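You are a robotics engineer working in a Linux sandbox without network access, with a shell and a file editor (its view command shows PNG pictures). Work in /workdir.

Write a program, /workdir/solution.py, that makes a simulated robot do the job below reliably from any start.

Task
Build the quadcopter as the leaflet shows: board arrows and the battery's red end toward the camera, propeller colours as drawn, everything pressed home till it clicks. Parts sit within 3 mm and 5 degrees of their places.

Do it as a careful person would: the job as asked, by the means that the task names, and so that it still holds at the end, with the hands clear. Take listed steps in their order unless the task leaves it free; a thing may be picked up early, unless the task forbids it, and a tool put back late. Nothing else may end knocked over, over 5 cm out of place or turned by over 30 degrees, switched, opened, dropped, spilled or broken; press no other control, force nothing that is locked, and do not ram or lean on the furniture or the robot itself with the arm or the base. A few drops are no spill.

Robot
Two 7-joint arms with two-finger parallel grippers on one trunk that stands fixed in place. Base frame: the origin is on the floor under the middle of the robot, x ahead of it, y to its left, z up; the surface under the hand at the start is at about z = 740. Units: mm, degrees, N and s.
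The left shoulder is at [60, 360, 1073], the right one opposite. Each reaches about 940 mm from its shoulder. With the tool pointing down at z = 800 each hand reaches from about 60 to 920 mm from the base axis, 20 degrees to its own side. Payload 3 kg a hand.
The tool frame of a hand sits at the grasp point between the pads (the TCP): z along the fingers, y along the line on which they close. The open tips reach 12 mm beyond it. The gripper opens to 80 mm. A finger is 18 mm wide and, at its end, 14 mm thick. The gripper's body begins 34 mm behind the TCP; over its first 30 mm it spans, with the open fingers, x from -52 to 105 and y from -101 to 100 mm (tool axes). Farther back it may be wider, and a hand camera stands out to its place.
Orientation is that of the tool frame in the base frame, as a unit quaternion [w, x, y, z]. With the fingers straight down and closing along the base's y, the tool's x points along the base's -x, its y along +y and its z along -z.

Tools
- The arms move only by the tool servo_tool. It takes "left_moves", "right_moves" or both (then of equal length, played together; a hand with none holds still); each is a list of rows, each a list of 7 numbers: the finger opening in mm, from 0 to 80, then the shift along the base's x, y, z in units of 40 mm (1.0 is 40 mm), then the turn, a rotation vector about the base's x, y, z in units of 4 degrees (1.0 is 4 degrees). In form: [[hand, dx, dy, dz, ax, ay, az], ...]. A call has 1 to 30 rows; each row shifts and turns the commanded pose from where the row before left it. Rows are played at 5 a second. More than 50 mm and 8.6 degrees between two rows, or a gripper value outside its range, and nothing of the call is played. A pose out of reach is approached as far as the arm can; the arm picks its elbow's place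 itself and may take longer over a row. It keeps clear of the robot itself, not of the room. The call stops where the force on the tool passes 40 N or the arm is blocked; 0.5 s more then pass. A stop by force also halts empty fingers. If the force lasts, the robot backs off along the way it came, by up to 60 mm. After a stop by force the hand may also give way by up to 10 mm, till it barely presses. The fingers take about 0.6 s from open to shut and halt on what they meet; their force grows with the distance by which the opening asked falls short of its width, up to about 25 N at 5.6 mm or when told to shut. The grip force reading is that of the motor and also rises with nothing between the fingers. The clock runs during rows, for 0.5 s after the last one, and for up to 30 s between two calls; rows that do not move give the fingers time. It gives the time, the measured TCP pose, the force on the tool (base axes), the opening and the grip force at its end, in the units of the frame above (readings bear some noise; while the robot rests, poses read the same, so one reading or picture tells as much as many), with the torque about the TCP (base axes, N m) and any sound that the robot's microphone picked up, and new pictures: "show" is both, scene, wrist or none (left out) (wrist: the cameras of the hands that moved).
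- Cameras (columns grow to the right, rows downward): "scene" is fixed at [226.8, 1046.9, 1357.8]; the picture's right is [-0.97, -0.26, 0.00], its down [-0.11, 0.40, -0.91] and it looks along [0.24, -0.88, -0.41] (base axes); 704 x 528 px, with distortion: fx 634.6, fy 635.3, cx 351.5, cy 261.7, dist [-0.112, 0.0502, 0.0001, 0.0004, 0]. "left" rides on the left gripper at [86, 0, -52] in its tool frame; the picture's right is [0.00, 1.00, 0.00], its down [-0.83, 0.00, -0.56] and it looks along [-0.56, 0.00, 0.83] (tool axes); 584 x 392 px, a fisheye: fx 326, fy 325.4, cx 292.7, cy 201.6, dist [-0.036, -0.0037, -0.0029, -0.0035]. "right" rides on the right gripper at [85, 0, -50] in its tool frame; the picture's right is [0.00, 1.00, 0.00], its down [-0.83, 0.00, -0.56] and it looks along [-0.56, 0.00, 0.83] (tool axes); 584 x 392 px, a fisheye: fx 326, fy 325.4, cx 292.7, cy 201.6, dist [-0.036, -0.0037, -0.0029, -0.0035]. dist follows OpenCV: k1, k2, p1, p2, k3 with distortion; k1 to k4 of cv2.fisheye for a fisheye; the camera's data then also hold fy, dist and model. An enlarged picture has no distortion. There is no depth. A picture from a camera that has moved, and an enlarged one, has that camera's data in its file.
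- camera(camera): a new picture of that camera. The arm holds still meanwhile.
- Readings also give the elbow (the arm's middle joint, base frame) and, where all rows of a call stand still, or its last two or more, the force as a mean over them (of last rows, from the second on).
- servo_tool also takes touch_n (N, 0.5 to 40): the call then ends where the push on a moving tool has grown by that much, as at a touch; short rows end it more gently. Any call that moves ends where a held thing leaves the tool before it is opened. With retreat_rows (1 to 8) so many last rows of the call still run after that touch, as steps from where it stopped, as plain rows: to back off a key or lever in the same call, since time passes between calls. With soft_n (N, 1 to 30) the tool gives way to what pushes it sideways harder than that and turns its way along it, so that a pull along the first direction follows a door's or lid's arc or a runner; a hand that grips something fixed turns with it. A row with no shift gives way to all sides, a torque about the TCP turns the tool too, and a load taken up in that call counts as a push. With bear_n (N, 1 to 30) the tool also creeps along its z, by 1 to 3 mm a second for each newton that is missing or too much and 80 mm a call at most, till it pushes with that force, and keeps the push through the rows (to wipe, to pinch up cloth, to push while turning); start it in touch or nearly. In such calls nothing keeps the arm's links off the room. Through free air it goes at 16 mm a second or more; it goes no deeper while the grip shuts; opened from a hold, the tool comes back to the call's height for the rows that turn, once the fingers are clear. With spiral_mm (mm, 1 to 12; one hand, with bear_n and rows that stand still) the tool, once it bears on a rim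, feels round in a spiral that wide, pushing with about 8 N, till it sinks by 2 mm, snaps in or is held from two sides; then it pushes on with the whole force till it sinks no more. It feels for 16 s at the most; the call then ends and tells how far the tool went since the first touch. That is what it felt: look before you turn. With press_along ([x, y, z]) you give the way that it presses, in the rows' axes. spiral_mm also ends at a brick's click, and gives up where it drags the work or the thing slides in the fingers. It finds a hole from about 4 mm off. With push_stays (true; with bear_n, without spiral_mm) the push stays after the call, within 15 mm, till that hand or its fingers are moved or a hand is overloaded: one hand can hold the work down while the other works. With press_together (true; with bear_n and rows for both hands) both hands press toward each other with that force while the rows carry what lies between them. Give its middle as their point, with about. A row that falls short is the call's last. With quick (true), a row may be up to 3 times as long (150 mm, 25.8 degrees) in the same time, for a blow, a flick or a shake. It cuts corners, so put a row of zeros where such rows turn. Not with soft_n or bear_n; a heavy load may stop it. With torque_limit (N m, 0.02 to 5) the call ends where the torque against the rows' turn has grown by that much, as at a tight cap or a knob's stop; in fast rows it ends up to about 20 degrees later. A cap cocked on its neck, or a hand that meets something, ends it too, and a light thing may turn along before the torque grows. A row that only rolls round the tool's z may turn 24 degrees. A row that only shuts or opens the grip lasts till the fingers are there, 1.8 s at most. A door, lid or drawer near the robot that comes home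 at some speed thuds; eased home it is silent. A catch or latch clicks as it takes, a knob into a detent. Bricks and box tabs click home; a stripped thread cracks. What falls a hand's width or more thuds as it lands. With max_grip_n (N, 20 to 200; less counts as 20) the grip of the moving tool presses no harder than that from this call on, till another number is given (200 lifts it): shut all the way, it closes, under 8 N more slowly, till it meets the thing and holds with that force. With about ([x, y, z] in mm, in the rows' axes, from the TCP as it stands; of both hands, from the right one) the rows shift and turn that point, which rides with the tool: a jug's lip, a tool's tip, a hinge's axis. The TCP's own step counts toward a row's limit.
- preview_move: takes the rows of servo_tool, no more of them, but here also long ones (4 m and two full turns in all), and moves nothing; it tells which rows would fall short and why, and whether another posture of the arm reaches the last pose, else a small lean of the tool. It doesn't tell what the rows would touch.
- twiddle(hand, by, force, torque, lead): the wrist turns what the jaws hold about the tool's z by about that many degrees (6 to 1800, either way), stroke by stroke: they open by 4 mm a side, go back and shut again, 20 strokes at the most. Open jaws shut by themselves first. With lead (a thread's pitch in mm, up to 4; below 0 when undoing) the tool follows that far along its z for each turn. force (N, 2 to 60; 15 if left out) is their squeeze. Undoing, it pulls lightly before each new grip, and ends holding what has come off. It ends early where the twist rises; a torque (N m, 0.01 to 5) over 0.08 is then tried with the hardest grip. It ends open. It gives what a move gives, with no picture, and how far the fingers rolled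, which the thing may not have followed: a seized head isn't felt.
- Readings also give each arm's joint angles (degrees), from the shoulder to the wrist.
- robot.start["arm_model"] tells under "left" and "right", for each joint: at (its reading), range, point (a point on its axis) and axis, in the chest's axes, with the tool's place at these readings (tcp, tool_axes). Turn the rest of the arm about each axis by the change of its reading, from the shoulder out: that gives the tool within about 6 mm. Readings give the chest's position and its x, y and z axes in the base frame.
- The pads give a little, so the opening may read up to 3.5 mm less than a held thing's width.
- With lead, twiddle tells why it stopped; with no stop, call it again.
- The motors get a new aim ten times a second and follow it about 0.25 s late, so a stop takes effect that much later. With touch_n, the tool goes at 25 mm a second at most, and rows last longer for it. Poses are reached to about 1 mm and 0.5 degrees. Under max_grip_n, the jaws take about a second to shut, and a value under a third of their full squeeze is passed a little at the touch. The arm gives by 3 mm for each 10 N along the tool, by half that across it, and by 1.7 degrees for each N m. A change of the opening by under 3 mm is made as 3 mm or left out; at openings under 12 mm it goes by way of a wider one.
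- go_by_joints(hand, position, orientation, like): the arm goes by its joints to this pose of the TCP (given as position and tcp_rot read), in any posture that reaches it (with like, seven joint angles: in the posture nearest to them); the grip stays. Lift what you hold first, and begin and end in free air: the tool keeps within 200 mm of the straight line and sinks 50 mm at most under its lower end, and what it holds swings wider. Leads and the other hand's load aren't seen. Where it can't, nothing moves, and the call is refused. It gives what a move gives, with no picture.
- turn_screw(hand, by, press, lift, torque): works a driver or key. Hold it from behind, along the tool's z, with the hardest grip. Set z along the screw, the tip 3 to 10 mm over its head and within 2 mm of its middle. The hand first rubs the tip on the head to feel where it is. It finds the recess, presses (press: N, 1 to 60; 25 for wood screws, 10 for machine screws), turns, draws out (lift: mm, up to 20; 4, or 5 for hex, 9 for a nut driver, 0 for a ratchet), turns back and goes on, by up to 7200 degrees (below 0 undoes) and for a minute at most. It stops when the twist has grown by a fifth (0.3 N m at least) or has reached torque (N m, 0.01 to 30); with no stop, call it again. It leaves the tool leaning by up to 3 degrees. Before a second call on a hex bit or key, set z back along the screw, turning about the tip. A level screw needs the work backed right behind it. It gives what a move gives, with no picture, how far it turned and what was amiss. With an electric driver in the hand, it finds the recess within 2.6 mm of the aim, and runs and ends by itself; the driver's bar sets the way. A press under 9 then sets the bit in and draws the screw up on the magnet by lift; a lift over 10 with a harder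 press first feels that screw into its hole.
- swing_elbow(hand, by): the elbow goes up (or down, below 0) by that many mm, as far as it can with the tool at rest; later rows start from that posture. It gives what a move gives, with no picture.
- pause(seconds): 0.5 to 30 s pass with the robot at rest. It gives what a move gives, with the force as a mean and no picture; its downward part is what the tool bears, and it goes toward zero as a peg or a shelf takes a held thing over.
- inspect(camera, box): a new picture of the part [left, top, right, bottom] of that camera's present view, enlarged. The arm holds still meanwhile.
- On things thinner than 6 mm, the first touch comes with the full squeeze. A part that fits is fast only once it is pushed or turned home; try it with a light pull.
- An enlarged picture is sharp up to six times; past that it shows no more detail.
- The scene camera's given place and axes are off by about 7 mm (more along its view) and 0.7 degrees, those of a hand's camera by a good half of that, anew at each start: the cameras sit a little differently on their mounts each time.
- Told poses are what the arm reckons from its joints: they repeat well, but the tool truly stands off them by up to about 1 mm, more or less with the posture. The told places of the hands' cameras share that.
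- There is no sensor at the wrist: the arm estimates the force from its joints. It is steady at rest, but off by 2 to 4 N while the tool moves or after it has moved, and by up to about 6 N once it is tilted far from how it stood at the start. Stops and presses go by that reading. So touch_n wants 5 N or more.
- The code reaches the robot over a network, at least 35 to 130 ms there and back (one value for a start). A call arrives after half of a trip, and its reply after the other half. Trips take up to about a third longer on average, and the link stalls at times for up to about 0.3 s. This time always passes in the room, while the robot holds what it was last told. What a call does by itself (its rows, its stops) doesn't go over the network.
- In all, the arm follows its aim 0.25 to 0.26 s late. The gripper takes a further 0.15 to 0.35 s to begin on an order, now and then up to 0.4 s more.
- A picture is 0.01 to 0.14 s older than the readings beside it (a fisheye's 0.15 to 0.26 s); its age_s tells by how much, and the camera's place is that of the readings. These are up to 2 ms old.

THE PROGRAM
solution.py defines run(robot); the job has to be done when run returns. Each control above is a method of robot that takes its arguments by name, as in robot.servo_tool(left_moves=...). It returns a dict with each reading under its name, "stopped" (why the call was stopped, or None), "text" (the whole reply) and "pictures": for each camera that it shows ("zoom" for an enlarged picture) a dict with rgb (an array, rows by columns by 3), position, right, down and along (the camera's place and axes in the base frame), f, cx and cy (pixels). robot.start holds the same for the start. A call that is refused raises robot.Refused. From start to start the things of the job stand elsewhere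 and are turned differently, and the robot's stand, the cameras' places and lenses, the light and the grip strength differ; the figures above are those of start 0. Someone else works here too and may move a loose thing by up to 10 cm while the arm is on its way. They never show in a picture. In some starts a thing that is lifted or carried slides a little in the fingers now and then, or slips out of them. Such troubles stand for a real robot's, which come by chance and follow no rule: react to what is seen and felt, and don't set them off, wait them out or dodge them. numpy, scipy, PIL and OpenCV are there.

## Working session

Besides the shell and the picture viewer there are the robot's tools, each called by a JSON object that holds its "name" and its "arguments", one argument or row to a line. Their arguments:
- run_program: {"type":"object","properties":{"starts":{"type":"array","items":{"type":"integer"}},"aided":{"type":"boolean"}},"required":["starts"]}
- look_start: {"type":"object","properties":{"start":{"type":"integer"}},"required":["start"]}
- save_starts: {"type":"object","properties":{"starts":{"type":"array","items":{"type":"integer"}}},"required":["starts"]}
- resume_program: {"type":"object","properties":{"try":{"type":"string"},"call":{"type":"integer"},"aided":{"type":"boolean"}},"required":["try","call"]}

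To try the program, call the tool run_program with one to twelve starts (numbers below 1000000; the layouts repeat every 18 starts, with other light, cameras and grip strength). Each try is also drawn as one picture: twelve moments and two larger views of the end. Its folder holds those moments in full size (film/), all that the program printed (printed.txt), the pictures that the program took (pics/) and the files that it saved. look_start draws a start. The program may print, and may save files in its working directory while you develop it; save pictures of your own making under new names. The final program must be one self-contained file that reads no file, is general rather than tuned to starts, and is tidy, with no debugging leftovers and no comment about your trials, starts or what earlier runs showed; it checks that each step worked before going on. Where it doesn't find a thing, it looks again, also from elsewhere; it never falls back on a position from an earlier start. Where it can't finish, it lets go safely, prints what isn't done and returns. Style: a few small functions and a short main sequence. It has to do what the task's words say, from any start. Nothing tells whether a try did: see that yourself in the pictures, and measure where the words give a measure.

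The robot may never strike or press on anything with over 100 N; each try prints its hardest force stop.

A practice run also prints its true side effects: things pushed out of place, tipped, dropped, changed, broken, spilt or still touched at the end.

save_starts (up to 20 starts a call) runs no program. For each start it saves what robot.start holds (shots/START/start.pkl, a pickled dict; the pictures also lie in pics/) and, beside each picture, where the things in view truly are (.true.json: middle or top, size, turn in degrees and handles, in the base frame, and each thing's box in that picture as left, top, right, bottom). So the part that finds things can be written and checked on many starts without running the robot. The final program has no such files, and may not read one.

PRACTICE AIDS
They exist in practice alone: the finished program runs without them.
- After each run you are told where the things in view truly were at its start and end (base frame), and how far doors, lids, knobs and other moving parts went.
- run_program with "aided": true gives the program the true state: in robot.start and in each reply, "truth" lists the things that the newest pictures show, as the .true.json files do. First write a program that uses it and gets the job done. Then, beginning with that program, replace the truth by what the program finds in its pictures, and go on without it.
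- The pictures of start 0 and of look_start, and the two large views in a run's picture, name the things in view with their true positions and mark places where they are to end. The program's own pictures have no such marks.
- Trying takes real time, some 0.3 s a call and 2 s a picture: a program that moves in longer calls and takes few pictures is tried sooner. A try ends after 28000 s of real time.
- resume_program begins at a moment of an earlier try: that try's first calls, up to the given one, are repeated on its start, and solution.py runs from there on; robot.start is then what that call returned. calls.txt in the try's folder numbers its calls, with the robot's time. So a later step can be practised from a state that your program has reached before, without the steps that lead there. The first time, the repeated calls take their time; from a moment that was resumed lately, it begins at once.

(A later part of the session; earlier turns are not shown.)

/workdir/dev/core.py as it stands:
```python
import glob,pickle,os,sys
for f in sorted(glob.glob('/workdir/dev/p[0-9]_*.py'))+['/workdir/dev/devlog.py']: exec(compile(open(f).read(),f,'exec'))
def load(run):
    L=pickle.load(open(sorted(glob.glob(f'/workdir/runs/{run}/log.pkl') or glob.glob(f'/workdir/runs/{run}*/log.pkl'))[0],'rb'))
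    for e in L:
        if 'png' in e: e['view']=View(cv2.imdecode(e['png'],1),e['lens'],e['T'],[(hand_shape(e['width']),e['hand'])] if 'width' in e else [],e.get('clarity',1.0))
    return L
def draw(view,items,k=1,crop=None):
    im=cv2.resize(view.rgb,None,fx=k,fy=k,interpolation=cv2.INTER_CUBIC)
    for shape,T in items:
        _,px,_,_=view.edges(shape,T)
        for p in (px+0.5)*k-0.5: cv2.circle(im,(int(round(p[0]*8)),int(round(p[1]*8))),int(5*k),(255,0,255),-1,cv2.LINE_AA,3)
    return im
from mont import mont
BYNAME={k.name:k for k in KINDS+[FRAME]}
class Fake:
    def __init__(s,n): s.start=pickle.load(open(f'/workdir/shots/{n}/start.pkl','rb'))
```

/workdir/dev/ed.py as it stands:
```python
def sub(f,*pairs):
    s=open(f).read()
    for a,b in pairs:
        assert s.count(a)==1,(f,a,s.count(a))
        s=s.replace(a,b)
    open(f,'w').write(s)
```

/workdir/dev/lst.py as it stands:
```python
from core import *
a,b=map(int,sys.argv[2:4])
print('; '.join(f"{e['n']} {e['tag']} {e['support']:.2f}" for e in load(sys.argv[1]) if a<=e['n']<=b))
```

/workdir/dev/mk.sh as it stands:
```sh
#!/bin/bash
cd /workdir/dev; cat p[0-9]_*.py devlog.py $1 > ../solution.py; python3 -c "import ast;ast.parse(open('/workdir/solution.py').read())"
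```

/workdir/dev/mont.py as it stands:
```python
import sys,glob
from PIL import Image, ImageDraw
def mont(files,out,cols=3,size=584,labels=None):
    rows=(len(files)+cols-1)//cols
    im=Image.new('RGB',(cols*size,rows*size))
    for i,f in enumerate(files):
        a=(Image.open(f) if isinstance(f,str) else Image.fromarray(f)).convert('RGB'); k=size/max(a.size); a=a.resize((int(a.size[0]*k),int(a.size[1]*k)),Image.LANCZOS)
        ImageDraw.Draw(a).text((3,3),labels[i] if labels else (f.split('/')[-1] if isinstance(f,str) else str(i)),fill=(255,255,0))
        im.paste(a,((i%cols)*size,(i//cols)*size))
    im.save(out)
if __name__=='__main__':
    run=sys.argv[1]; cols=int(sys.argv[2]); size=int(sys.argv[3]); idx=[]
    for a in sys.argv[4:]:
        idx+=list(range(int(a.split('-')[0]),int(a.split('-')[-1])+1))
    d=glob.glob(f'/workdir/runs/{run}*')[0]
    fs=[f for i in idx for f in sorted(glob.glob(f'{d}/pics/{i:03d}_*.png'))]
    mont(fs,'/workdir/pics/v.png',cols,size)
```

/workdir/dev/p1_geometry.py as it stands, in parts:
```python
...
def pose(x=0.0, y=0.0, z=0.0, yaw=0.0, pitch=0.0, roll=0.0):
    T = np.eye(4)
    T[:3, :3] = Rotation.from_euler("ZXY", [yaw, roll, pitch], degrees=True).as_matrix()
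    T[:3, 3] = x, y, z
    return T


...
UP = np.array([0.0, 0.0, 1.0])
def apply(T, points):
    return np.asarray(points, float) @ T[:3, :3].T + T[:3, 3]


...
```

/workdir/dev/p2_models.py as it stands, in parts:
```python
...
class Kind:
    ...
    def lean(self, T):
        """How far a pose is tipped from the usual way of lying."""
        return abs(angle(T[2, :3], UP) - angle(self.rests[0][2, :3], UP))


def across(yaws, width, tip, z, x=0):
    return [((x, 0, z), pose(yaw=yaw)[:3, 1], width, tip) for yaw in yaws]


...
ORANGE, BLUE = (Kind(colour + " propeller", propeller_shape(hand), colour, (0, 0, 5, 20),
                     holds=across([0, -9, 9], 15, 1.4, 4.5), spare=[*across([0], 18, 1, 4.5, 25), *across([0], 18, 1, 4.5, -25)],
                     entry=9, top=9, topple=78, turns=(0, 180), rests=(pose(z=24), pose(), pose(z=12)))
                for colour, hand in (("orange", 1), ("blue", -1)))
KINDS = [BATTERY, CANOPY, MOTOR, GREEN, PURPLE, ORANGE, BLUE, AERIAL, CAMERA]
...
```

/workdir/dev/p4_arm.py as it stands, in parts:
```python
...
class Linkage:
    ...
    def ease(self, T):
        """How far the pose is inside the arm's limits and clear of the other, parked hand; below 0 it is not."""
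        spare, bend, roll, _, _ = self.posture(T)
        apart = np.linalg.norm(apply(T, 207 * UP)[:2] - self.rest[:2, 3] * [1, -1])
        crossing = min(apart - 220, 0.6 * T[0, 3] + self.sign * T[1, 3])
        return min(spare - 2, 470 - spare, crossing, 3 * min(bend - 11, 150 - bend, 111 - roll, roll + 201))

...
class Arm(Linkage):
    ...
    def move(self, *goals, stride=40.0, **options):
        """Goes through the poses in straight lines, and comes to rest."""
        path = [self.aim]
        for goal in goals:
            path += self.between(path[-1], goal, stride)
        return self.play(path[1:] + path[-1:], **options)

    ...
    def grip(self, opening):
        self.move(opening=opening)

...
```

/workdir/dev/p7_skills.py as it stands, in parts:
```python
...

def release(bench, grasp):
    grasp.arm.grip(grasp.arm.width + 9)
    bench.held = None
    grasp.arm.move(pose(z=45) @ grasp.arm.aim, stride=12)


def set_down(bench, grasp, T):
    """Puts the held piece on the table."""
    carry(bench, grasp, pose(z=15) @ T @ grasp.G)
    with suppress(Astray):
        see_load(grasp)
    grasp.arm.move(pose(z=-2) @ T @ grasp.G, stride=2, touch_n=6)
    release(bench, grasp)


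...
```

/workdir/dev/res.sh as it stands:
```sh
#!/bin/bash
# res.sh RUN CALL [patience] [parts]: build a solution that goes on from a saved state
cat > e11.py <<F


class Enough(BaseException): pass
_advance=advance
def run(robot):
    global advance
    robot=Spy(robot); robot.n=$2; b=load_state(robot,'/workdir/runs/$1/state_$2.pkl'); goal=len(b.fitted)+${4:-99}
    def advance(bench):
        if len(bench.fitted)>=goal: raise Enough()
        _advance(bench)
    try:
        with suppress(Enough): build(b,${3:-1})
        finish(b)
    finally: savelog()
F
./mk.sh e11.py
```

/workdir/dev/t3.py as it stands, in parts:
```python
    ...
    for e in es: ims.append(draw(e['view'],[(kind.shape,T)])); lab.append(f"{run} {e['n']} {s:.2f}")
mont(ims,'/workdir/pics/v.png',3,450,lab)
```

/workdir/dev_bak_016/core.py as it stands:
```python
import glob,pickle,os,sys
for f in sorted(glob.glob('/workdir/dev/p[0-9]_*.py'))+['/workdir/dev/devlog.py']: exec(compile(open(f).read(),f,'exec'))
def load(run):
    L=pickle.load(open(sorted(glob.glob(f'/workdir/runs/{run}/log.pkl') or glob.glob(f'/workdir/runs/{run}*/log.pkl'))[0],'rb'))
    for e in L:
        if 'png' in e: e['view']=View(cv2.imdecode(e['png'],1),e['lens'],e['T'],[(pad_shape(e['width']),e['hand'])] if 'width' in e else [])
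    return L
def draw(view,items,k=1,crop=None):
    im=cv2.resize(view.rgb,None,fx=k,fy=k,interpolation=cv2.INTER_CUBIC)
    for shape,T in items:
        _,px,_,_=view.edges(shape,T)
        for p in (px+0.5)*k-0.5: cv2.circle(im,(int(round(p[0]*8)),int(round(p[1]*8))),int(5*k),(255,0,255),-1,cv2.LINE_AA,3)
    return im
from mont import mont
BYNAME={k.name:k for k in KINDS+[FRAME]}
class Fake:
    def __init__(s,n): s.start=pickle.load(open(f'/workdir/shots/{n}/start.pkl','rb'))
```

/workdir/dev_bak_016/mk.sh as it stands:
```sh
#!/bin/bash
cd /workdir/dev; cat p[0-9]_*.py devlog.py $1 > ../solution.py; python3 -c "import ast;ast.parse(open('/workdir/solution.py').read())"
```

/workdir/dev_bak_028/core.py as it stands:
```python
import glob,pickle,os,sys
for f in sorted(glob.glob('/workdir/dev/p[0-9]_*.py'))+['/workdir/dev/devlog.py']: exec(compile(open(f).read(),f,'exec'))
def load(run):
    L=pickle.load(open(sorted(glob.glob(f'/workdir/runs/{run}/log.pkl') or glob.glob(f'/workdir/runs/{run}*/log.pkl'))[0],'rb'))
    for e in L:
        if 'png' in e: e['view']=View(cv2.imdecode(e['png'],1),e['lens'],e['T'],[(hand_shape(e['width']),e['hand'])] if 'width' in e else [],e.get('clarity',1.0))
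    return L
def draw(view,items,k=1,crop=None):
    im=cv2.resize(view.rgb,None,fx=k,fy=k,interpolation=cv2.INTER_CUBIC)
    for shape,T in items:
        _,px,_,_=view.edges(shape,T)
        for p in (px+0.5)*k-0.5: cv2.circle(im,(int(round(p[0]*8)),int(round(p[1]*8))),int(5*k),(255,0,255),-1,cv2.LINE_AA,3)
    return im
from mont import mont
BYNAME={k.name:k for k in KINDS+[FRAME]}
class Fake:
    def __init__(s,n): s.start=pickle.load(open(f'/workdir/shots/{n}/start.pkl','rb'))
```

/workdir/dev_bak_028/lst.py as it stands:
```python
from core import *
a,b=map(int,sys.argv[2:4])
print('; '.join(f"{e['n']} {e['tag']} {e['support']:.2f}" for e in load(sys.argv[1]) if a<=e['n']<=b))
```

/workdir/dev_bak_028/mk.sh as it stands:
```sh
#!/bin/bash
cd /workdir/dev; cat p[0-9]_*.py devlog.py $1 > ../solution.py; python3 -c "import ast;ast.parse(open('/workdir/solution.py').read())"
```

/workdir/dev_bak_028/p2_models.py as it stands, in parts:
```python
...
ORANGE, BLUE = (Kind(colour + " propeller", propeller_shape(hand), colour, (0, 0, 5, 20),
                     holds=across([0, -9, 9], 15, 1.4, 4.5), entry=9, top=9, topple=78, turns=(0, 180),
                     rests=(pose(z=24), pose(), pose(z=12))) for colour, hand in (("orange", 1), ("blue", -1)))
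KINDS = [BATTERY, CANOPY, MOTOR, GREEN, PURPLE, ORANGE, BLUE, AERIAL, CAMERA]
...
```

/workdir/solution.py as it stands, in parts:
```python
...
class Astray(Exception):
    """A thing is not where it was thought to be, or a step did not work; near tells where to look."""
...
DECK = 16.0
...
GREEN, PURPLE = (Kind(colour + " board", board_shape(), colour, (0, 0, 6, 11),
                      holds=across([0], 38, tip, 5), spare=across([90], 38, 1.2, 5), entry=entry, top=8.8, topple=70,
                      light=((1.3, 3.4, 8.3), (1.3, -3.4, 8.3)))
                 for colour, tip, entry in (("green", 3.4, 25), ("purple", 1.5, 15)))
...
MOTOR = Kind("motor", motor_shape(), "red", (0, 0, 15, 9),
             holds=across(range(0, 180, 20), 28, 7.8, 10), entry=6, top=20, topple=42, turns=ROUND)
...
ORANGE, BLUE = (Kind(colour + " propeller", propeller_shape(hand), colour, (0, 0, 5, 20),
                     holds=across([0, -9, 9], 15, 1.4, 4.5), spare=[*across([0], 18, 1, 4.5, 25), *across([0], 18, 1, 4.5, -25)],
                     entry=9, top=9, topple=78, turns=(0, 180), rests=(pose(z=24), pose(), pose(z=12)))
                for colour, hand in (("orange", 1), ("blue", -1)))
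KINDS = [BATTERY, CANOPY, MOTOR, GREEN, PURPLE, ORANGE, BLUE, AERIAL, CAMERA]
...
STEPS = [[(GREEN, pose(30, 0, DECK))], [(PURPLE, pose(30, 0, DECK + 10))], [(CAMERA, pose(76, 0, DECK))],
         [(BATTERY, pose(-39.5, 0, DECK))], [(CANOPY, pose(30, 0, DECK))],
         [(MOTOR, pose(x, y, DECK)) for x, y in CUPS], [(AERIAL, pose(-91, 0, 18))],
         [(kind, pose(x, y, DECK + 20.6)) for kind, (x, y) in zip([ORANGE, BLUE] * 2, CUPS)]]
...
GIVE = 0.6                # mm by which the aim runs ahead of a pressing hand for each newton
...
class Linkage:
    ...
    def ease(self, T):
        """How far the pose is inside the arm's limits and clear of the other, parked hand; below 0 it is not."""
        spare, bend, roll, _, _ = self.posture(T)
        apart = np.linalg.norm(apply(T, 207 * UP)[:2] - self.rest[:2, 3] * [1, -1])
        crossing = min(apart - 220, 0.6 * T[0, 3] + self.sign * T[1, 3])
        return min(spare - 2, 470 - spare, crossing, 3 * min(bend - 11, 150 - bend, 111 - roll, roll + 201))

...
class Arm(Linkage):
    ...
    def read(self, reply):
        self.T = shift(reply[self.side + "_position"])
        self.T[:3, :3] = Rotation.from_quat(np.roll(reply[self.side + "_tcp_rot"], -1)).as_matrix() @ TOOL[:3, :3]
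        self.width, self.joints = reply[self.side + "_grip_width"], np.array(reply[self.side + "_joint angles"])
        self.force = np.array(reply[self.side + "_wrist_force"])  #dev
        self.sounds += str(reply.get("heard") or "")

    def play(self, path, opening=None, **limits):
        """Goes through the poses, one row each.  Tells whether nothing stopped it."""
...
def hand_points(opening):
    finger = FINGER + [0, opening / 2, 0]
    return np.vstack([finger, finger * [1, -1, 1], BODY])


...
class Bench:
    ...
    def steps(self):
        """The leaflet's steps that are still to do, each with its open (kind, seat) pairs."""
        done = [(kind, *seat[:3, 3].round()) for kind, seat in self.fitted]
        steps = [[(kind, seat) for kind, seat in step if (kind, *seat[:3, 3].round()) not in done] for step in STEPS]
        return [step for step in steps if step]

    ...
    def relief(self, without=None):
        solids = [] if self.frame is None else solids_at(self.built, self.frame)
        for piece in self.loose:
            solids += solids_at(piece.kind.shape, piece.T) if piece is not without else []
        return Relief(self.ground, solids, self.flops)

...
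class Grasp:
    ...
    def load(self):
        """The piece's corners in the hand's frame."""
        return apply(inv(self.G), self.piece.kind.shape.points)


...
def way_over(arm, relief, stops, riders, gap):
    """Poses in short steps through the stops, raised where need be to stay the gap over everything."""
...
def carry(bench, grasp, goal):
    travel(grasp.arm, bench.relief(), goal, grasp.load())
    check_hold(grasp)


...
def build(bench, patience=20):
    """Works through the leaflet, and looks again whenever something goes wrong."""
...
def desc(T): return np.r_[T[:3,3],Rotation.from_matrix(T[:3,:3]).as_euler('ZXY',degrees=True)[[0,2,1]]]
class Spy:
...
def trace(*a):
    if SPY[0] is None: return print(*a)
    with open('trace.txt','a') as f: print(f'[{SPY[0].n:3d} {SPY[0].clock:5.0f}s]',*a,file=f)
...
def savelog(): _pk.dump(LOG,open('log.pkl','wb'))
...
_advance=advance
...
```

```bash
cd /workdir/dev; cat odd.sh; ./odd.sh 030_start45 | cut -c1-170 | head -40
```

```text
#!/bin/bash
# the recoveries of a run
grep -E "==|TROUBLE|odd|result|UNSAFE|thud|40 N|blocked|refused|piece |load |took" /workdir/runs/$1*/trace.txt | awk -F'[][ ]+' -v a=${2:-0} -v b=${3:-99999} '$2>=a && $2<=b' | sed -E 's/([0-9][0-9]|[ [-][1-9])\.[0-9]*([] ])/\1\2/g; s/  +/ /g; s/\[ /[/g; s/-0([] ])/0\1/g; s/ [0-9]+s\]/]/' | uniq | cut -c1-150
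[620] == nudge orange propeller 24 ('left', array([601.88, 247.52, 765 , -45 , 0. , 0. ]), array([572.19, 217.82, 765 , -45 , 0. , 0. ]))
[632] odd orange propeller 0.86 [526 193 754 -120 -172 27]
[632] == nudge orange propeller 20 ('left', array([528.52, 252.73, 754.59, -0. , 12 , 0. ]), array([528.52, 210.73, 754.59, -0. , 12 , 0. ]))
[649] odd orange propeller 0.7 [408 -7 776 -89 0.28 0.98]
[653] odd orange propeller 0.88 [531 183 754 -111 -172 29]
[653] == nudge orange propeller 33 ('left', array([533.73, 252.56, 754.59, 180 , -12 , 0. ]), array([533.73, 210.56, 754.59, 180 , -12 , 0. ]))
[665] odd orange propeller 0.67 [408 -7 776 -89 0.09 0.79]
[669] odd orange propeller 0.85 [521 166 753 -127 -172 23]
[669] == right orange propeller 73 left [518 170 763 -127 -21 23] [440 210 788 -60 75 0. ] lean 156 76
[671] piece orange propeller 0.8 [-0.08 -0.47 -0.89 0.21 -0.28 -0.02]
[678] took 13 15.0
[681] load orange propeller 0.71 [1 0.2 0.67 -0.21 -0.35 -0.34]
[691] odd orange propeller 0.84 [468 197 749 -64 179 -1]
[691] == right orange propeller 70 right [468 195 756 106 -27 1] [380 150 787 150 75 0. ] lean 179 78
[694] piece orange propeller 0.86 [0.28 -0.18 -0.28 0.65 0.1 -0.06]
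[701] took 13 15.0
[710] load orange propeller 0.73 [0.99 -1 0.1 -9 -0.07 -0.99]
[722] odd orange propeller 0.77 [409 -6 776 89 0.1 1]
[726] odd orange propeller 0.91 [502 115 749 -154 -179 -0.66]
[726] == right orange propeller 97 right [501 114 755 16 -12 0.66] [380 150 799 150 90 0.] lean 179 78
[728] piece orange propeller 0.89 [-0.04 -0.55 -0.12 -0.17 0.01 -0.06]
[735] took 13 15.0
[738] TROUBLE the hand does not get there [380 149]
[743] load orange propeller 0.74 [1 -1 -0.1 -1 0.87 0.97]
[753] odd orange propeller 0.89 [410 151 749 -64 -179 1]
[753] == right orange propeller 73 right [422 127 755 115 -21 -1] [440 210 807 180 90 0. ] lean 179 69
[755] piece orange propeller 0.88 [-0.34 -0.52 0.09 -0.01 -0.13 0.05]
[762] took 0.5 18.0
[762] TROUBLE the orange propeller is not in the fingers [422 126]
[772] odd orange propeller 0.78 [409 -6 777 -90 0.05 -1]
[776] odd orange propeller 0.92 [422 165 749 82 179 -1]
[776] == right orange propeller 71 left [422 167 756 -106 -27 1] [440 210 787 -60 75 0. ] lean 179 78
[779] piece orange propeller 0.8 [0.86 1 -0.08 -0.22 0.05 -0.07]
[786] took 13 15.0
[790] load orange propeller 0.76 [0.15 -0.19 0.75 -0.5 0.33 -0.77]
[800] odd orange propeller 0.3 [515 67 794 -54 23 -18]
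[808] odd orange propeller 0.84 [365 185 748 -117 179 0.12]
[808] == right orange propeller 73 left [377 208 755 -117 -27 0.12] [380 210 803 -120 90 0. ] lean 180 63
[810] piece orange propeller 0.81 [-0.48 -0.15 0.06 -0.1 0.17 0.02]
[817] took 0.2 18.0
```

```bash
cd /workdir/dev; cat > /tmp/e.py <<'E'
import sys; sys.path.insert(0,'/workdir/dev')
from ed import sub
sub('p2_models.py',
('''                     holds=across([0, -9, 9], 15, 1.4, 4.5), spare=[*across([0], 18, 1, 4.5, 25), *across([0], 18, 1, 4.5, -25)],
                     entry=9, top=9, topple=78, turns=(0, 180), rests=(pose(z=24), pose(), pose(z=12)))
                for colour, hand in (("orange", 1), ("blue", -1)))''',
'''                     holds=across([0, -9, 9], 15, 1.4, 4.5), entry=9, top=9, topple=78, turns=(0, 180),
                     rests=(pose(z=24), pose(), pose(z=12))) for colour, hand in (("orange", 1), ("blue", -1)))'''))
sub('p4_arm.py',
('''        apart = np.linalg.norm(apply(T, 207 * UP)[:2] - self.rest[:2, 3] * [1, -1])
        crossing = min(apart - 220, 0.6 * T[0, 3] + self.sign * T[1, 3])
''','''        knuckle = apply(T, 207 * UP)[:2]
        crossing = min(np.linalg.norm(knuckle - self.rest[:2, 3] * [1, -1]) - 220, knuckle @ [0.6, self.sign])
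'''))
sub('p7_skills.py',
('''def release(bench, grasp):
    grasp.arm.grip(grasp.arm.width + 9)
    bench.held = None
    grasp.arm.move(pose(z=45) @ grasp.arm.aim, stride=12)
''','''def release(bench, arm, gap, back=0):
    """Opens by a gap and lifts the hand, after drawing it back along the fingers."""
    arm.grip(arm.width + gap)
    bench.held = None
    withdrawn = pose(z=back / 5) @ arm.aim @ pose(z=back)
    arm.move(withdrawn, pose(z=45) @ withdrawn, stride=12)
'''),
('''    grasp.arm.move(pose(z=-2) @ T @ grasp.G, stride=2, touch_n=6)
    release(bench, grasp)''','''    grasp.arm.move(pose(z=-2) @ T @ grasp.G, stride=2, touch_n=6)
    release(bench, grasp.arm, 13, 45 * (grasp.piece.kind.lean(T) > 17))'''),
('''    release(bench, grasp)
    arm.ref''','''    release(bench, arm, 9)
    arm.ref'''))
E
python3 /tmp/e.py; head -2 ../runs/030_start45/calls.txt; tail -1 ../runs/030_start45/calls.txt; ./res.sh 030_start45 691 5 1
```

```text
1 2.3 s servo_tool
2 3.9 s servo_tool
906 1729.8 s servo_tool
```

{"name": "resume_program", "arguments": {
  "try": "030_start45",
  "call": 691
}}

```text
start 45: the program ran to its end; ended at 1346 s after 60 calls; force stops 0; side effects: none; picture: runs/031_start45/film.png
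truly, at the start (base frame, mm): quadcopter frame middle [498.0, -87.0, 760.0], turned 92.0 degrees; green motor board middle [372.0, -268.0, 745.0], turned 153.0 degrees; purple flight board middle [387.0, -464.0, 745.0], turned -134.0 degrees; black camera middle [694.0, -391.0, 751.0], turned -141.0 degrees; yellow flight battery middle [452.0, 80.0, 750.0], turned -6.0 degrees; red canopy middle [560.0, -514.0, 755.0], turned 85.0 degrees; white aerial middle [719.0, 31.0, 747.0], turned -92.0 degrees; quadcopter motor middle [323.0, -196.0, 754.0], turned 174.0 degrees; quadcopter motor middle [415.0, 298.0, 755.0], turned 173.0 degrees; quadcopter motor middle [332.0, -55.0, 754.0], turned 13.0 degrees; quadcopter motor middle [322.0, -6.0, 754.0], turned 87.0 degrees; orange propeller middle [506.0, -306.0, 768.0], turned -73.0 degrees; orange propeller middle [578.0, 212.0, 768.0], turned -91.0 degrees; blue propeller middle [560.0, -294.0, 768.0], turned -74.0 degrees; blue propeller middle [633.0, 216.0, 768.0], turned -88.0 degrees; long peg board middle [633.0, 216.0, 755.0], turned -86.0 degrees
truly, at the end (base frame, mm): quadcopter frame middle [492.0, -87.0, 760.0], turned 90.0 degrees; green motor board middle [492.0, -53.0, 761.0], turned 90.0 degrees; purple flight board middle [492.0, -53.0, 771.0], turned 89.0 degrees; black camera middle [493.0, -1.0, 767.0], turned 89.0 degrees; yellow flight battery middle [492.0, -122.0, 767.0], turned 90.0 degrees; red canopy middle [492.0, -53.0, 772.0], turned 90.0 degrees; white aerial middle [492.0, -174.0, 793.0], turned -118.0 degrees; quadcopter motor middle [410.0, -157.0, 771.0], turned -136.0 degrees; quadcopter motor middle [574.0, -158.0, 771.0], turned 117.0 degrees; quadcopter motor middle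 [411.0, -7.0, 771.0], turned 29.0 degrees; quadcopter motor middle [575.0, -8.0, 771.0], turned 60.0 degrees; orange propeller middle [411.0, -7.0, 781.0], turned 90.0 degrees; orange propeller middle [574.0, -158.0, 781.0], turned 90.0 degrees; blue propeller middle [410.0, -157.0, 781.0], turned 90.0 degrees; blue propeller middle [575.0, -8.0, 781.0], turned -90.0 degrees; blue receiver box middle [499.0, 371.0, 748.0], turned 8.0 degrees
truly, parts that move: brown mailer right inner wall turns from 90 (shut) to 0 (open) degrees: -0 at the start, -0 to -0 on the way, -0 at the end
The quadcopter is built.
```

```bash
cd /workdir/dev; ./odd.sh 031_start45 | cut -c1-170 | head -30
```

```text
[691] == right orange propeller 72 right [468 195 756 106 -27 1] [440 210 787 -60 75 0. ] lean 179 78
[694] piece orange propeller 0.86 [0.32 0.01 -0.22 0.7 0.09 -0.06]
[699] took 13 15.0
[702] load orange propeller 0.73 [-0.31 -0.83 0.15 -0.49 0.18 -0.79]
[709] == orange propeller 44 left [464 192 756 -96 -21 -0.03] [573 -155 792 -99 -21 0.18]
[712] piece orange propeller 0.86 [0.16 1 -0.36 0.48 0.06 -0.01]
[719] took 13 15.0
[721] load orange propeller 0.74 [1 1 -0.07 -0.07 -6 0.18]
[724] load orange propeller 0.7 [-0.15 0.04 -0.04 -0. 0.03 -0.01]
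[744] result orange propeller clicked True 0 0
```

```bash
cd /workdir/dev; cat > e12.py <<'E'


# drops every piece once on purpose (practice only)
DROPPED={}; TRIES={}
_put_in=put_in; _advance=advance
def left_to_do(bench): return sum(map(len,bench.steps()))
def put_in(bench,grasp,seat):
    key=left_to_do(bench); arm=grasp.arm
    if key in DROPPED or grasp.piece.kind.name not in WHICH: return _put_in(bench,grasp,seat)
    DROPPED[key]=1; rng=np.random.default_rng(int(bench.frame[0,3]*100)+key); relief=bench.relief()
    goal=pose(z=grasp.piece.kind.entry+20)@bench.frame@seat@grasp.G
    path=way_over(arm,relief,[arm.aim,goal],[hand_points(arm.width),grasp.load()],12)
    k=min(int(len(path)*rng.uniform(0.1,1.15)),len(path)-1)
    while arm.ease(path[k])<5 and k<len(path)-1: k+=1
    trace('== DROP',grasp.piece.kind.name,k,len(path),desc(path[k]))
    carry(bench,grasp,path[max(k-4,0)])
    arm.play(path[max(k-2,0):k+5:2] or path[-1:],arm.width+12)
    arm.move(pose(z=30)@arm.aim); arm.grip(0)
    raise Astray('test drop',arm.T[:3,3])
def advance(bench):
    key=left_to_do(bench); TRIES[key]=TRIES.get(key,0)+1
    lost=not any(p.kind is k for p in bench.loose for k,_ in bench.steps()[0])
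    if TRIES[key]>8 or lost:
        k,seat=bench.steps()[0][0]; trace('== GIVE UP',k.name,'lost' if lost else ''); print('give up',k.name,'lost' if lost else '')
        for step in STEPS: step[:]=[p for p in step if p[1] is not seat]
        bench.loose=[p for p in bench.loose if p.kind is not k or k is MOTOR or k in (ORANGE,BLUE)]
        if k is GREEN: STEPS[1]=[(PURPLE,pose(30,0,DECK))]
        if k is MOTOR: STEPS[7][:]=[p for p in STEPS[7] if np.abs((p[1]-seat)[:2,3]).max()>1]
        return
    _advance(bench)
WHICH=[k.name for k in KINDS]
final_run=run
build.__defaults__=(45,)
def leaflet(robot): pass
def run(robot):
    try: final_run(Spy(robot))
    finally: savelog(); print('cpu',round(_time.process_time()))
E
./mk.sh e12.py; python3 -c "import ast;ast.parse(open('/workdir/solution.py').read())"; grep -h "left the tool" ../runs/*/trace.txt | cut -c1-150; cat brief.sh
```

```text
[503   698s]     r {} d  miss [-292.9    32.12  -67.35] F [ 0.3  1.6 -3.1] w 0.0 ['stopped in row 5 (right hand): the held thing left the tool; the co
[241   353s]     r {} d  miss [-180.93  206.53  -15.14] F [-0.8 -0.6 -0.7] w 19.6 ['stopped in row 9 (right hand): the held thing left the tool; the c
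[ 72   101s]     r {} d  miss [-148.95  183.4   -45.78] F [-0.9  0.6 -1. ] w 0.0 ['stopped in row 9 (right hand): the held thing left the tool; the co
[204   295s]     r {} d  miss [-18.35 -48.71  -7.92] F [-0.4  0.7 -0.4] w 28.1 ['stopped in row 12 (right hand): the held thing left the tool; the com
[235   292s]     r {} d  miss [266.27 132.48  52.91] F [ 0.6 -1.4  0.8] w 0.0 ['stopped in row 8 (right hand): the held thing left the tool; the comma
[438   874s]     r {} d [-178.2  -164.27   23.7 ] miss [164.83 123.84  13.66] F [-0.9 -1.1  0.4] w 0.0 ['stopped in row 6 (right hand): the held thing
[579  1174s]     r {} d  miss [-63.3  180.38  -2.87] F [0.7 0.5 1. ] w 0.0 ['stopped in row 10 (right hand): the held thing left the tool; the command
[194   291s]     r {} d  miss [282.19 141.68  54.52] F [ 1.4 -0.3 -0.8] w 0.0 ['stopped in row 7 (right hand): the held thing left the tool; the comma
[541   884s]     l {} d  miss [-170.16  133.48  -17.67] F [-2.5  0.6  2.7] w 0.0 ['stopped in row 4 (left hand): the held thing left the tool; the com
#!/bin/bash
# one line for each step of a run, and all that went wrong
for r in "$@"; do echo "## $r"; cat /workdir/runs/$r*/trace.txt | ./sq.sh | awk '
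/== /{if(s)print s; s=$0; n=0; next}
/TROUBLE|UNSAFE|leant|left the tool|blocked|refused|40 N|thud|pop|crack/{print s; s="   !! "$0; next}
/stop.*touch/&&/touch_n.: 6/{split($0,a,"d \\["); split(a[2],b,"]"); split(b[1],c," "); s=s" |"c[3]; next}
/spiral/{split($0,a,"d \\["); split(a[2],b,"]"); s=s" @"b[1]}
/snap/{match($0,/_n.: [0-9]+/); s=s" snap"substr($0,RSTART+5,RLENGTH-5); next}
/result/{s=s" => "$(NF-2)" "$(NF-1); next}
END{print s}' | sed -E 's/ \[[-0-9. ]*\]( \[[-0-9. ]*\])//' | cut -c1-170; done
```

{"name": "run_program", "arguments": {
  "starts": [52]
}}

```text
start 52: the program ran to its end; ended at 3296 s after 1572 calls; force stops 0; side effects: none; picture: runs/032_start52/film.png
truly, at the start (base frame, mm): quadcopter frame middle [682.0, 68.0, 760.0], turned -80.0 degrees; green motor board middle [757.0, -278.0, 745.0], turned 124.0 degrees; purple flight board middle [434.0, 178.0, 745.0], turned 102.0 degrees; black camera middle [498.0, 1.0, 751.0], turned -141.0 degrees; yellow flight battery middle [702.0, 372.0, 750.0], turned 63.0 degrees; red canopy middle [457.0, -183.0, 755.0], turned 122.0 degrees; white aerial middle [497.0, 137.0, 747.0], turned 3.0 degrees; quadcopter motor middle [455.0, 240.0, 754.0], turned 30.0 degrees; quadcopter motor middle [565.0, 263.0, 754.0], turned 157.0 degrees; quadcopter motor middle [539.0, 192.0, 754.0], turned -177.0 degrees; quadcopter motor middle [436.0, 25.0, 754.0], turned 157.0 degrees; orange propeller middle [611.0, -140.0, 768.0], turned -80.0 degrees; orange propeller middle [492.0, 377.0, 768.0], turned -99.0 degrees; blue propeller middle [665.0, -134.0, 768.0], turned -81.0 degrees; blue propeller middle [547.0, 373.0, 768.0], turned -96.0 degrees; long peg board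 middle [547.0, 373.0, 755.0], turned -94.0 degrees
truly, at the end (base frame, mm): quadcopter frame middle [688.0, 66.0, 760.0], turned -78.0 degrees; purple flight board middle [658.0, 48.0, 745.0], turned 128.0 degrees; black camera middle [706.0, -18.0, 767.0], turned -78.0 degrees; yellow flight battery middle [681.0, 100.0, 767.0], turned -78.0 degrees; red canopy middle [695.0, 32.0, 772.0], turned 102.0 degrees; white aerial middle [639.0, 155.0, 747.0], turned -57.0 degrees; quadcopter motor middle [594.0, 119.0, 771.0], turned 24.0 degrees; quadcopter motor middle [624.0, -28.0, 771.0], turned 131.0 degrees; quadcopter motor middle [785.0, 5.0, 771.0], turned 50.0 degrees; quadcopter motor middle [755.0, 152.0, 771.0], turned -149.0 degrees; orange propeller middle [620.0, -60.0, 750.0], turned -42.0 degrees; orange propeller middle [521.0, 302.0, 744.0], turned -180.0 degrees; blue propeller middle [624.0, -28.0, 781.0], turned -78.0 degrees; blue propeller middle [755.0, 152.0, 781.0], turned -78.0 degrees; long peg board middle [547.0, 373.0, 755.0], turned -94.0 degrees; blue receiver box middle [549.0, 521.0, 748.0], turned 8.0 degrees
Trouble: test drop
Trouble: test drop
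give up purple board lost
Trouble: test drop
Trouble: test drop
Trouble: test drop
Trouble: test drop
Trouble: test drop
Trouble: test drop
Trouble: test drop
Trouble: test drop
give up aerial lost
Trouble: test drop
Trouble: test drop
Trouble: the orange propeller is out of reach
Trouble: the orange propeller is out of reach
Trouble: the orange propeller is out of reach
Trouble: the orange propeller is out of reach
Trouble: the orange propeller is out of reach
Trouble: the orange propeller is out of reach
Trouble: the orange propeller is out of reach
Trouble: the orange propeller is out of reach
give up orange propeller 
Trouble: the orange propeller is out of reach
Trouble: the orange propeller is out of reach
Trouble: the orange propeller is out of reach
Trouble: the orange propeller is out of reach
Trouble: the orange propeller is out of reach
Trouble: the orange propeller is out of reach
Trouble: the orange propeller is out of reach
Trouble: the orange propeller is out of reach
give up orange propeller 
The quadcopter is built.
cpu 945
```

```bash
cd /workdir/dev; ./odd.sh 032_start52 | grep -vE "load |took|piece |test drop|result" | cut -c1-125 | awk '{k=$2 $3 $4; if(k!=p || $2!="odd") print; p=k}' | head -90
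```

```text
[69] == green board 17 right [757 -278 755 -56 0. 0.05] [687 33 771 99 -0.02 0. ]
[78] == DROP green board 11 57 [743 -217 791 -25 0.14 -0.04]
[87] == green board 16 right [746 -232 755 -33 0. 0.02] [687 33 771 99 0.04 0. ]
[124] == purple board 57 left [434 176 756 -78 21 0.03] [686 34 782 99 20 -0.13]
[133] == DROP purple board 56 65 [654 52 812 77 21 -0.15]
[146] odd purple board 0.98 [629 69 758 -63 -176 27]
[146] == nudge purple board 17 ('left', array([631.04, 116.71, 769.75, -0. , 0. , 0. ]), array([631.04, 74.71, 769.75, -0. , 
[158] odd purple board 0.97 [627 57 750 115 179 -0.26]
[158] == nudge purple board 189 ('right', array([583.31, 75 , 754.37, 67 , 0. , 0. ]), array([622.12, 59.53, 754.37, 67 , 0. 
[171] odd purple board 0.27 [652 69 775 51 -111 35]
[243] == GIVE UP purple board lost
[243] == camera 3 left [503 4 758 -143 0. 0.01] [703 -12 775 -78 0.02 0.03]
[253] == DROP camera 23 24 [703 -13 800 -78 0.08 -0.19]
[268] odd camera 0.52 [661 153 745 165 -78 -0.94]
[272] odd camera 0.82 [669 -8 748 58 -90 0.1 ]
[272] == nudge camera 18 ('right', array([649.59, 15.52, 769.77, 22 , 0. , 0. ]), array([665.66, -23.28, 769.77, 22 , 0. , 0.
[287] odd camera 0.44 [781 17 761 87 -117 -52 ]
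[295] odd camera 0.42 [763 151 752 -66 -30 47]
[303] odd camera 0.85 [677 -29 748 67 -90 -0.18]
[303] == right camera 49 right [672 -40 761 67 -12 -0.18] [440 -60 769 120 57 0. ] lean 91 22
[322] == camera 9 left [445 -69 758 120 0. -0.02] [703 -12 775 -78 0.03 -0.01]
[357] == battery 5 left [702 371 760 62 0. -0.13] [681 99 776 -78 0.58 -0. ]
[365] == DROP battery 18 52 [694 275 794 12 0.26 0.1 ]
[374] == battery 3 left [695 282 760 17 0. 0.04] [681 100 775 -78 0.2 0.04]
[404] == canopy 31 right [457 -183 761 -58 12 -0.04] [695 31 777 101 11 -0.05]
[414] == DROP canopy 35 59 [600 -53 806 37 11 0.1 ]
[430] odd canopy 0.43 [693 105 780 16 -111 12 ]
[434] odd canopy 0.92 [592 -50 755 -140 18 16]
[434] == canopy 48 right [586 -49 771 -140 0. 16] [695 31 773 101 -18 0. ]
[468] == motor 1 right [436 25 759 79 0. -0.07] [593 115 775 82 0.07 -0.16]
[475] == DROP motor 16 18 [584 111 800 82 0.18 -0.07]
[490] odd motor 0.75 [509 69 753 27 90 2]
[490] == motor 9 left [565 262 759 -52 -0. 0.08] [625 -30 776 -77 -0.07 0.01]
[527] == motor 9 left [539 192 761 -92 12 0.05] [594 113 777 -77 12 0.05]
[534] == DROP motor 5 10 [569 147 797 -84 11 0.04]
[552] odd motor 0.44 [848 76 763 -164 20 -4]
[556] odd motor 0.49 [840 -73 762 2 46 0.37]
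[569] odd motor 0.89 [627 -30 756 61 0.32 -1]
[573] odd motor 0.65 [578 197 743 -92 30 13]
[582] odd motor 0.49 [848 78 770 167 34 1]
[586] odd motor 0.44 [843 -79 774 130 51 1]
[599] odd motor 0.38 [835 -70 791 -0.61 93 0.17]
[616] odd motor 0.34 [837 -69 783 -9 102 0.61]
[625] odd motor 0.48 [840 73 769 91 22 0.05]
[629] odd motor 0.45 [845 -74 777 171 57 -1]
[639] odd motor 0.8 [628 -30 755 59 -0.84 -1]
[643] odd motor 0.72 [571 183 764 69 144 -3 ]
[643] == motor 10 left [455 239 761 -72 12 -0.05] [594 114 777 -77 12 0. ]
[677] == right motor 39 right [520 73 762 27 27 2] [530 30 762 90 -27 0. ] lean 91 37
[702] == motor 1 left [533 20 759 -72 -0. 0.09] [755 151 776 -37 0.02 -0.05]
[712] == DROP motor 14 25 [663 95 809 -52 0.14 -0.02]
[727] odd motor 0.92 [648 88 756 160 0.77 0.21]
[727] == motor 16 left [648 88 776 0.21 -0. -0.46] [755 150 775 -37 0.75 0.04]
[760] == right motor 112 left [574 190 762 -110 -27 3 ] [530 30 789 -150 78 0. ] lean 144 39
[782] == motor 15 left [529 26 761 -100 -12 0.09] [786 6 777 -17 -11 0.13]
[791] == DROP motor 27 31 [760 8 820 -25 -11 -0.03]
[806] odd motor 0.9 [627 -29 756 151 0.34 -0.75]
[810] odd motor 0.84 [743 -19 754 34 90 1]
[810] == right motor 77 left [751 -14 768 -169 11 -1] [530 30 781 -150 69 0. ] lean 91 41
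[832] == motor 15 left [530 29 761 -99 -12 0.1 ] [786 5 777 -17 -11 0.14]
[861] == aerial 137 left [488 162 755 -70 -27 0.29] [664 145 821 -137 58 -0.15]
[870] == DROP aerial 48 56 [642 147 842 -128 47 -0.11]
[884] odd aerial 0.4 [609 139 773 37 110 -0.36]
[888] odd aerial 0.36 [730 27 742 -15 62 -0.4 ]
[901] odd aerial 0.33 [836 193 785 87 148 0.71]
[905] odd aerial 0.3 [561 297 759 154 102 1]
[912] odd aerial 0.23 [298 -324 739 7 92 1]
[920] odd aerial 0.24 [378 435 758 -28 65 -0.01]
[929] odd aerial 0.31 [558 381 712 107 16 -4]
[938] odd aerial 0.39 [666 64 778 88 99 -1]
[948] odd aerial 0.67 [618 127 742 51 83 0.12]
[952] odd aerial 0.3 [778 19 717 149 12 -3]
[952] odd aerial 0 
[966] odd aerial 0.19 [804 -109 789 -29 150 0.36]
[975] odd aerial 0.35 [643 109 784 -178 130 2 ]
[985] odd aerial 0.41 [636 152 697 32 27 -7]
[993] odd aerial 0.34 [820 182 806 75 154 0.16]
[1002] odd aerial 0.3 [843 -49 779 -104 119 -1]
[1006] odd aerial 0.28 [825 -87 750 -178 33 0.18]
[1015] odd aerial 0.33 [676 -142 753 88 96 4]
[1024] odd aerial 0.39 [343 -154 731 117 34 5]
[1033] odd aerial 0.28 [555 401 804 -14 179 -2]
[1043] odd aerial 0.57 [620 126 740 53 81 1 ]
[1047] odd aerial 0.31 [736 21 744 -17 56 2]
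[1051] odd aerial 0.27 [609 115 752 -37 79 -2]
[1056] odd aerial 0 
[1064] odd aerial 0.36 [299 -5 778 32 131 1]
[1073] odd aerial 0.32 [629 66 729 -58 74 -1]
[1077] odd aerial 0.31 [310 82 773 18 121 0.08]
[1081] odd aerial 0.43 [328 -163 777 -102 81 -0.73]
```

```bash
cd /workdir/dev; python3 lst.py 032_start52 874 890; python3 - <<'E'
from core import *
L=load('032_start52')
sel=[e for e in L if e['n']==146 and e['tag'].startswith('odd')][:2]+[e for e in L if e['n']==158 and e['tag'].startswith('odd')][:2]+[e for e in L if e['n']==171][:2]+[e for e in L if e['n']==948 and e['tag'].startswith('odd')][:3]+[e for e in L if e['n']==884 and e['tag'].startswith('odd')][:3]
ims=[]
for e in sel:
    im=draw(e['view'],[(BYNAME[e['tag'][4:]].shape,e['fit'])]); s=390/max(im.shape[:2]); im=cv2.resize(im,None,fx=s,fy=s,interpolation=cv2.INTER_AREA); c=np.zeros((390,390,3),np.uint8); c[:im.shape[0],:im.shape[1]]=im; cv2.putText(c,f"{e['n']} {e['support']:.2f}",(4,14),0,0.5,(255,255,0)); ims.append(c)
while len(ims)%4: ims.append(ims[0]*0)
cv2.imwrite('/workdir/pics/v.png',np.vstack([np.hstack(ims[i:i+4]) for i in range(0,len(ims),4)])[...,::-1])
E
```

```text
876 frame 0.88; 877 survey 0.00; 878 spot aerial 0.64; 879 spot aerial 0.36; 880 spot aerial 0.37; 884 odd aerial 0.40; 884 odd aerial 0.40; 884 odd aerial 0.40; 888 odd aerial 0.36; 888 odd aerial 0.36; 888 odd aerial 0.36
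```

View /workdir/pics/v.png

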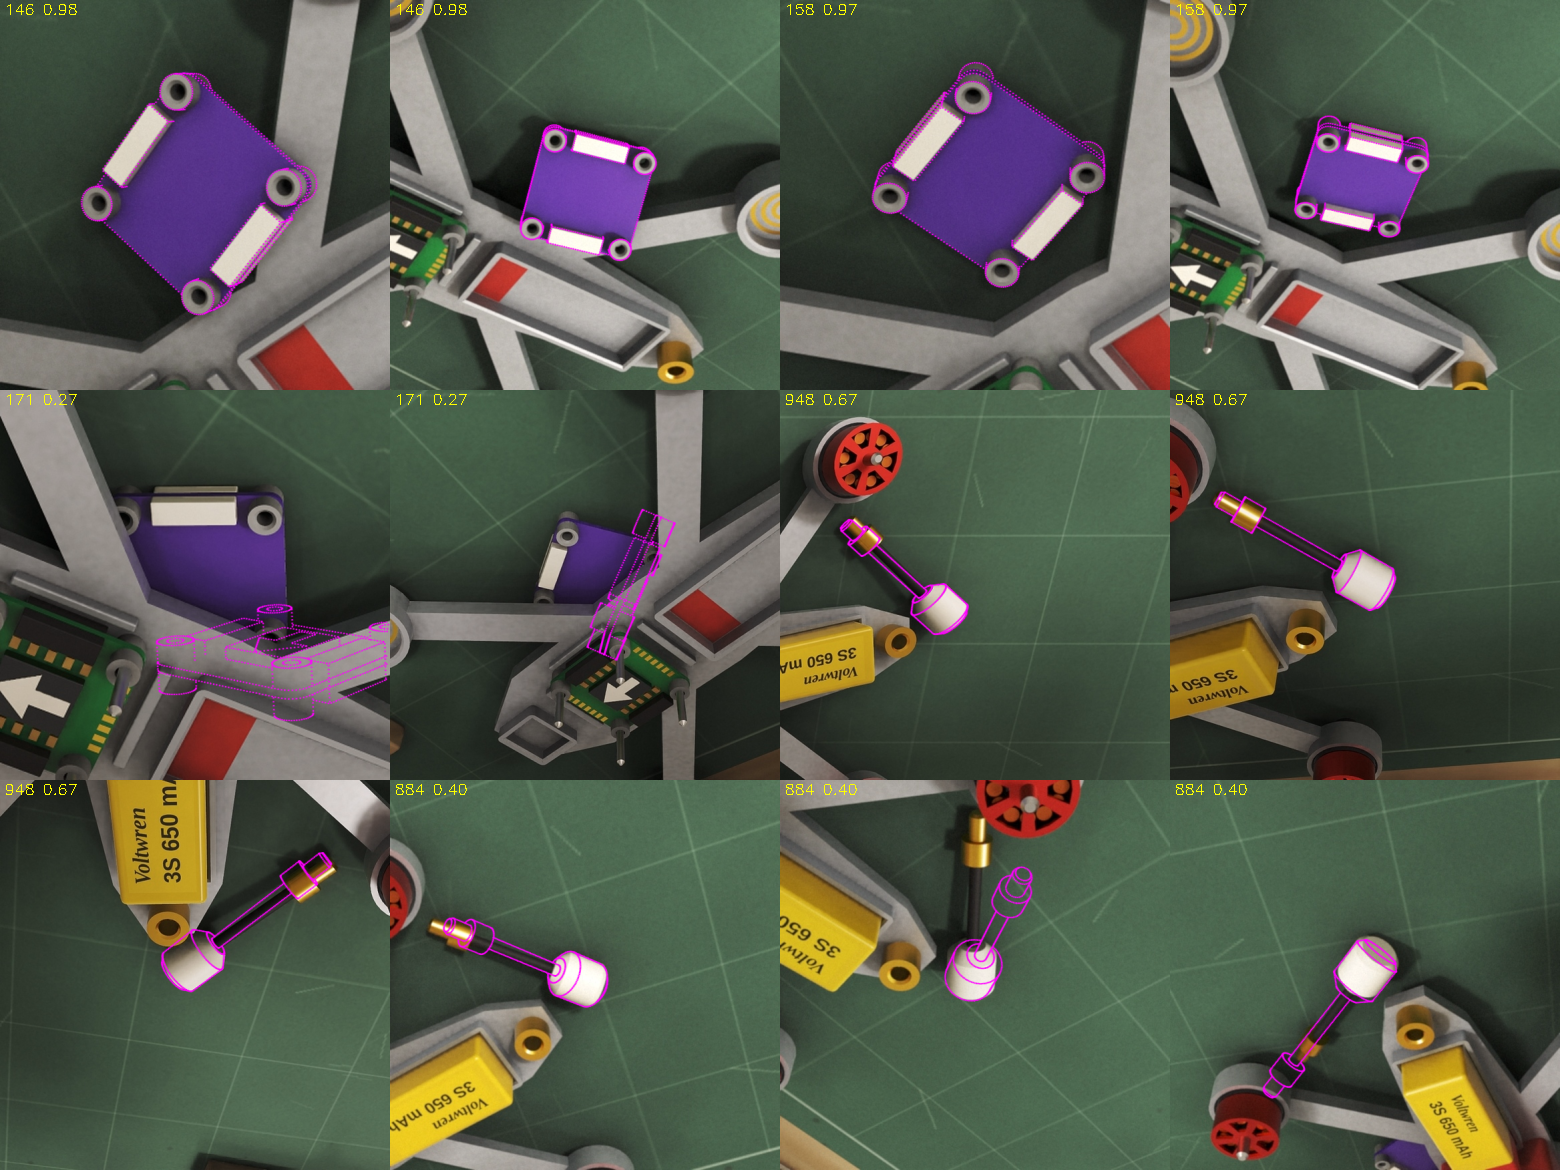

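```bash
cd /workdir/dev; ./odd.sh 032_start52 1100 1600 | grep -E "==|odd [ob]" | cut -c1-125 | uniq | head -24; ls ../runs/032_start52 | grep state | sed 's/state_//; s/.pkl//' | sort -n | tr '\n' ' '; python3 - <<'E'
from core import *
L=load('032_start52')
sel=[e for e in L if e['tag'].startswith('odd orange') and e['support']>0.68][:6]
ims=[]
for e in sel:
    im=draw(e['view'],[(BYNAME[e['tag'][4:]].shape,e['fit'])]); s=390/max(im.shape[:2]); im=cv2.resize(im,None,fx=s,fy=s,interpolation=cv2.INTER_AREA); c=np.zeros((390,390,3),np.uint8); c[:im.shape[0],:im.shape[1]]=im; cv2.putText(c,f"{e['n']} {e['support']:.2f}",(4,14),0,0.5,(255,255,0)); ims.append(c)
while len(ims)%3: ims.append(ims[0]*0)
cv2.imwrite('/workdir/pics/v.png',np.vstack([np.hstack(ims[i:i+3]) for i in range(0,len(ims),3)])[...,::-1])
E
```

```text
[1100] == DROP orange propeller 8 25 [604 -54 808 -78 0.04 0.08]
[1114] odd orange propeller 0.85 [619 -62 746 -44 -6 -23 ]
[1114] == blue propeller 14 right [665 -133 777 90 0. -0.05] [625 -29 790 93 -0.21 0.06]
[1152] == orange propeller 24 left [493 377 778 72 12 0.01] [592 117 791 -86 12 0.03]
[1160] == DROP orange propeller 21 58 [529 281 806 13 12 0.17]
[1168] == blue propeller 25 left [548 373 779 -87 -12 0.02] [752 153 791 -68 -12 0.03]
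[1203] == nudge orange propeller inf None
[1208] == nudge orange propeller inf None
[1212] == nudge orange propeller inf None
[1216] == nudge orange propeller inf None
[1220] == nudge orange propeller inf None
[1224] == nudge orange propeller inf None
[1228] == nudge orange propeller inf None
[1232] == nudge orange propeller inf None
[1236] == GIVE UP orange propeller 
[1236] == nudge orange propeller inf None
[1277] == nudge orange propeller inf None
[1317] == nudge orange propeller inf None
[1357] == nudge orange propeller inf None
[1399] == nudge orange propeller inf None
[1443] == nudge orange propeller inf None
[1487] == nudge orange propeller inf None
[1527] == nudge orange propeller inf None
[1571] == GIVE UP orange propeller 
69 87 124 146 158 243 272 303 322 357 374 404 434 468 490 527 643 677 702 727 760 782 810 832 861 1090 1114 1152 1168 1203 1208 1212 1216 1220 1224 1228 1232 1236 1277 1317 1357 1399 1443 1487 1527 1571 
```

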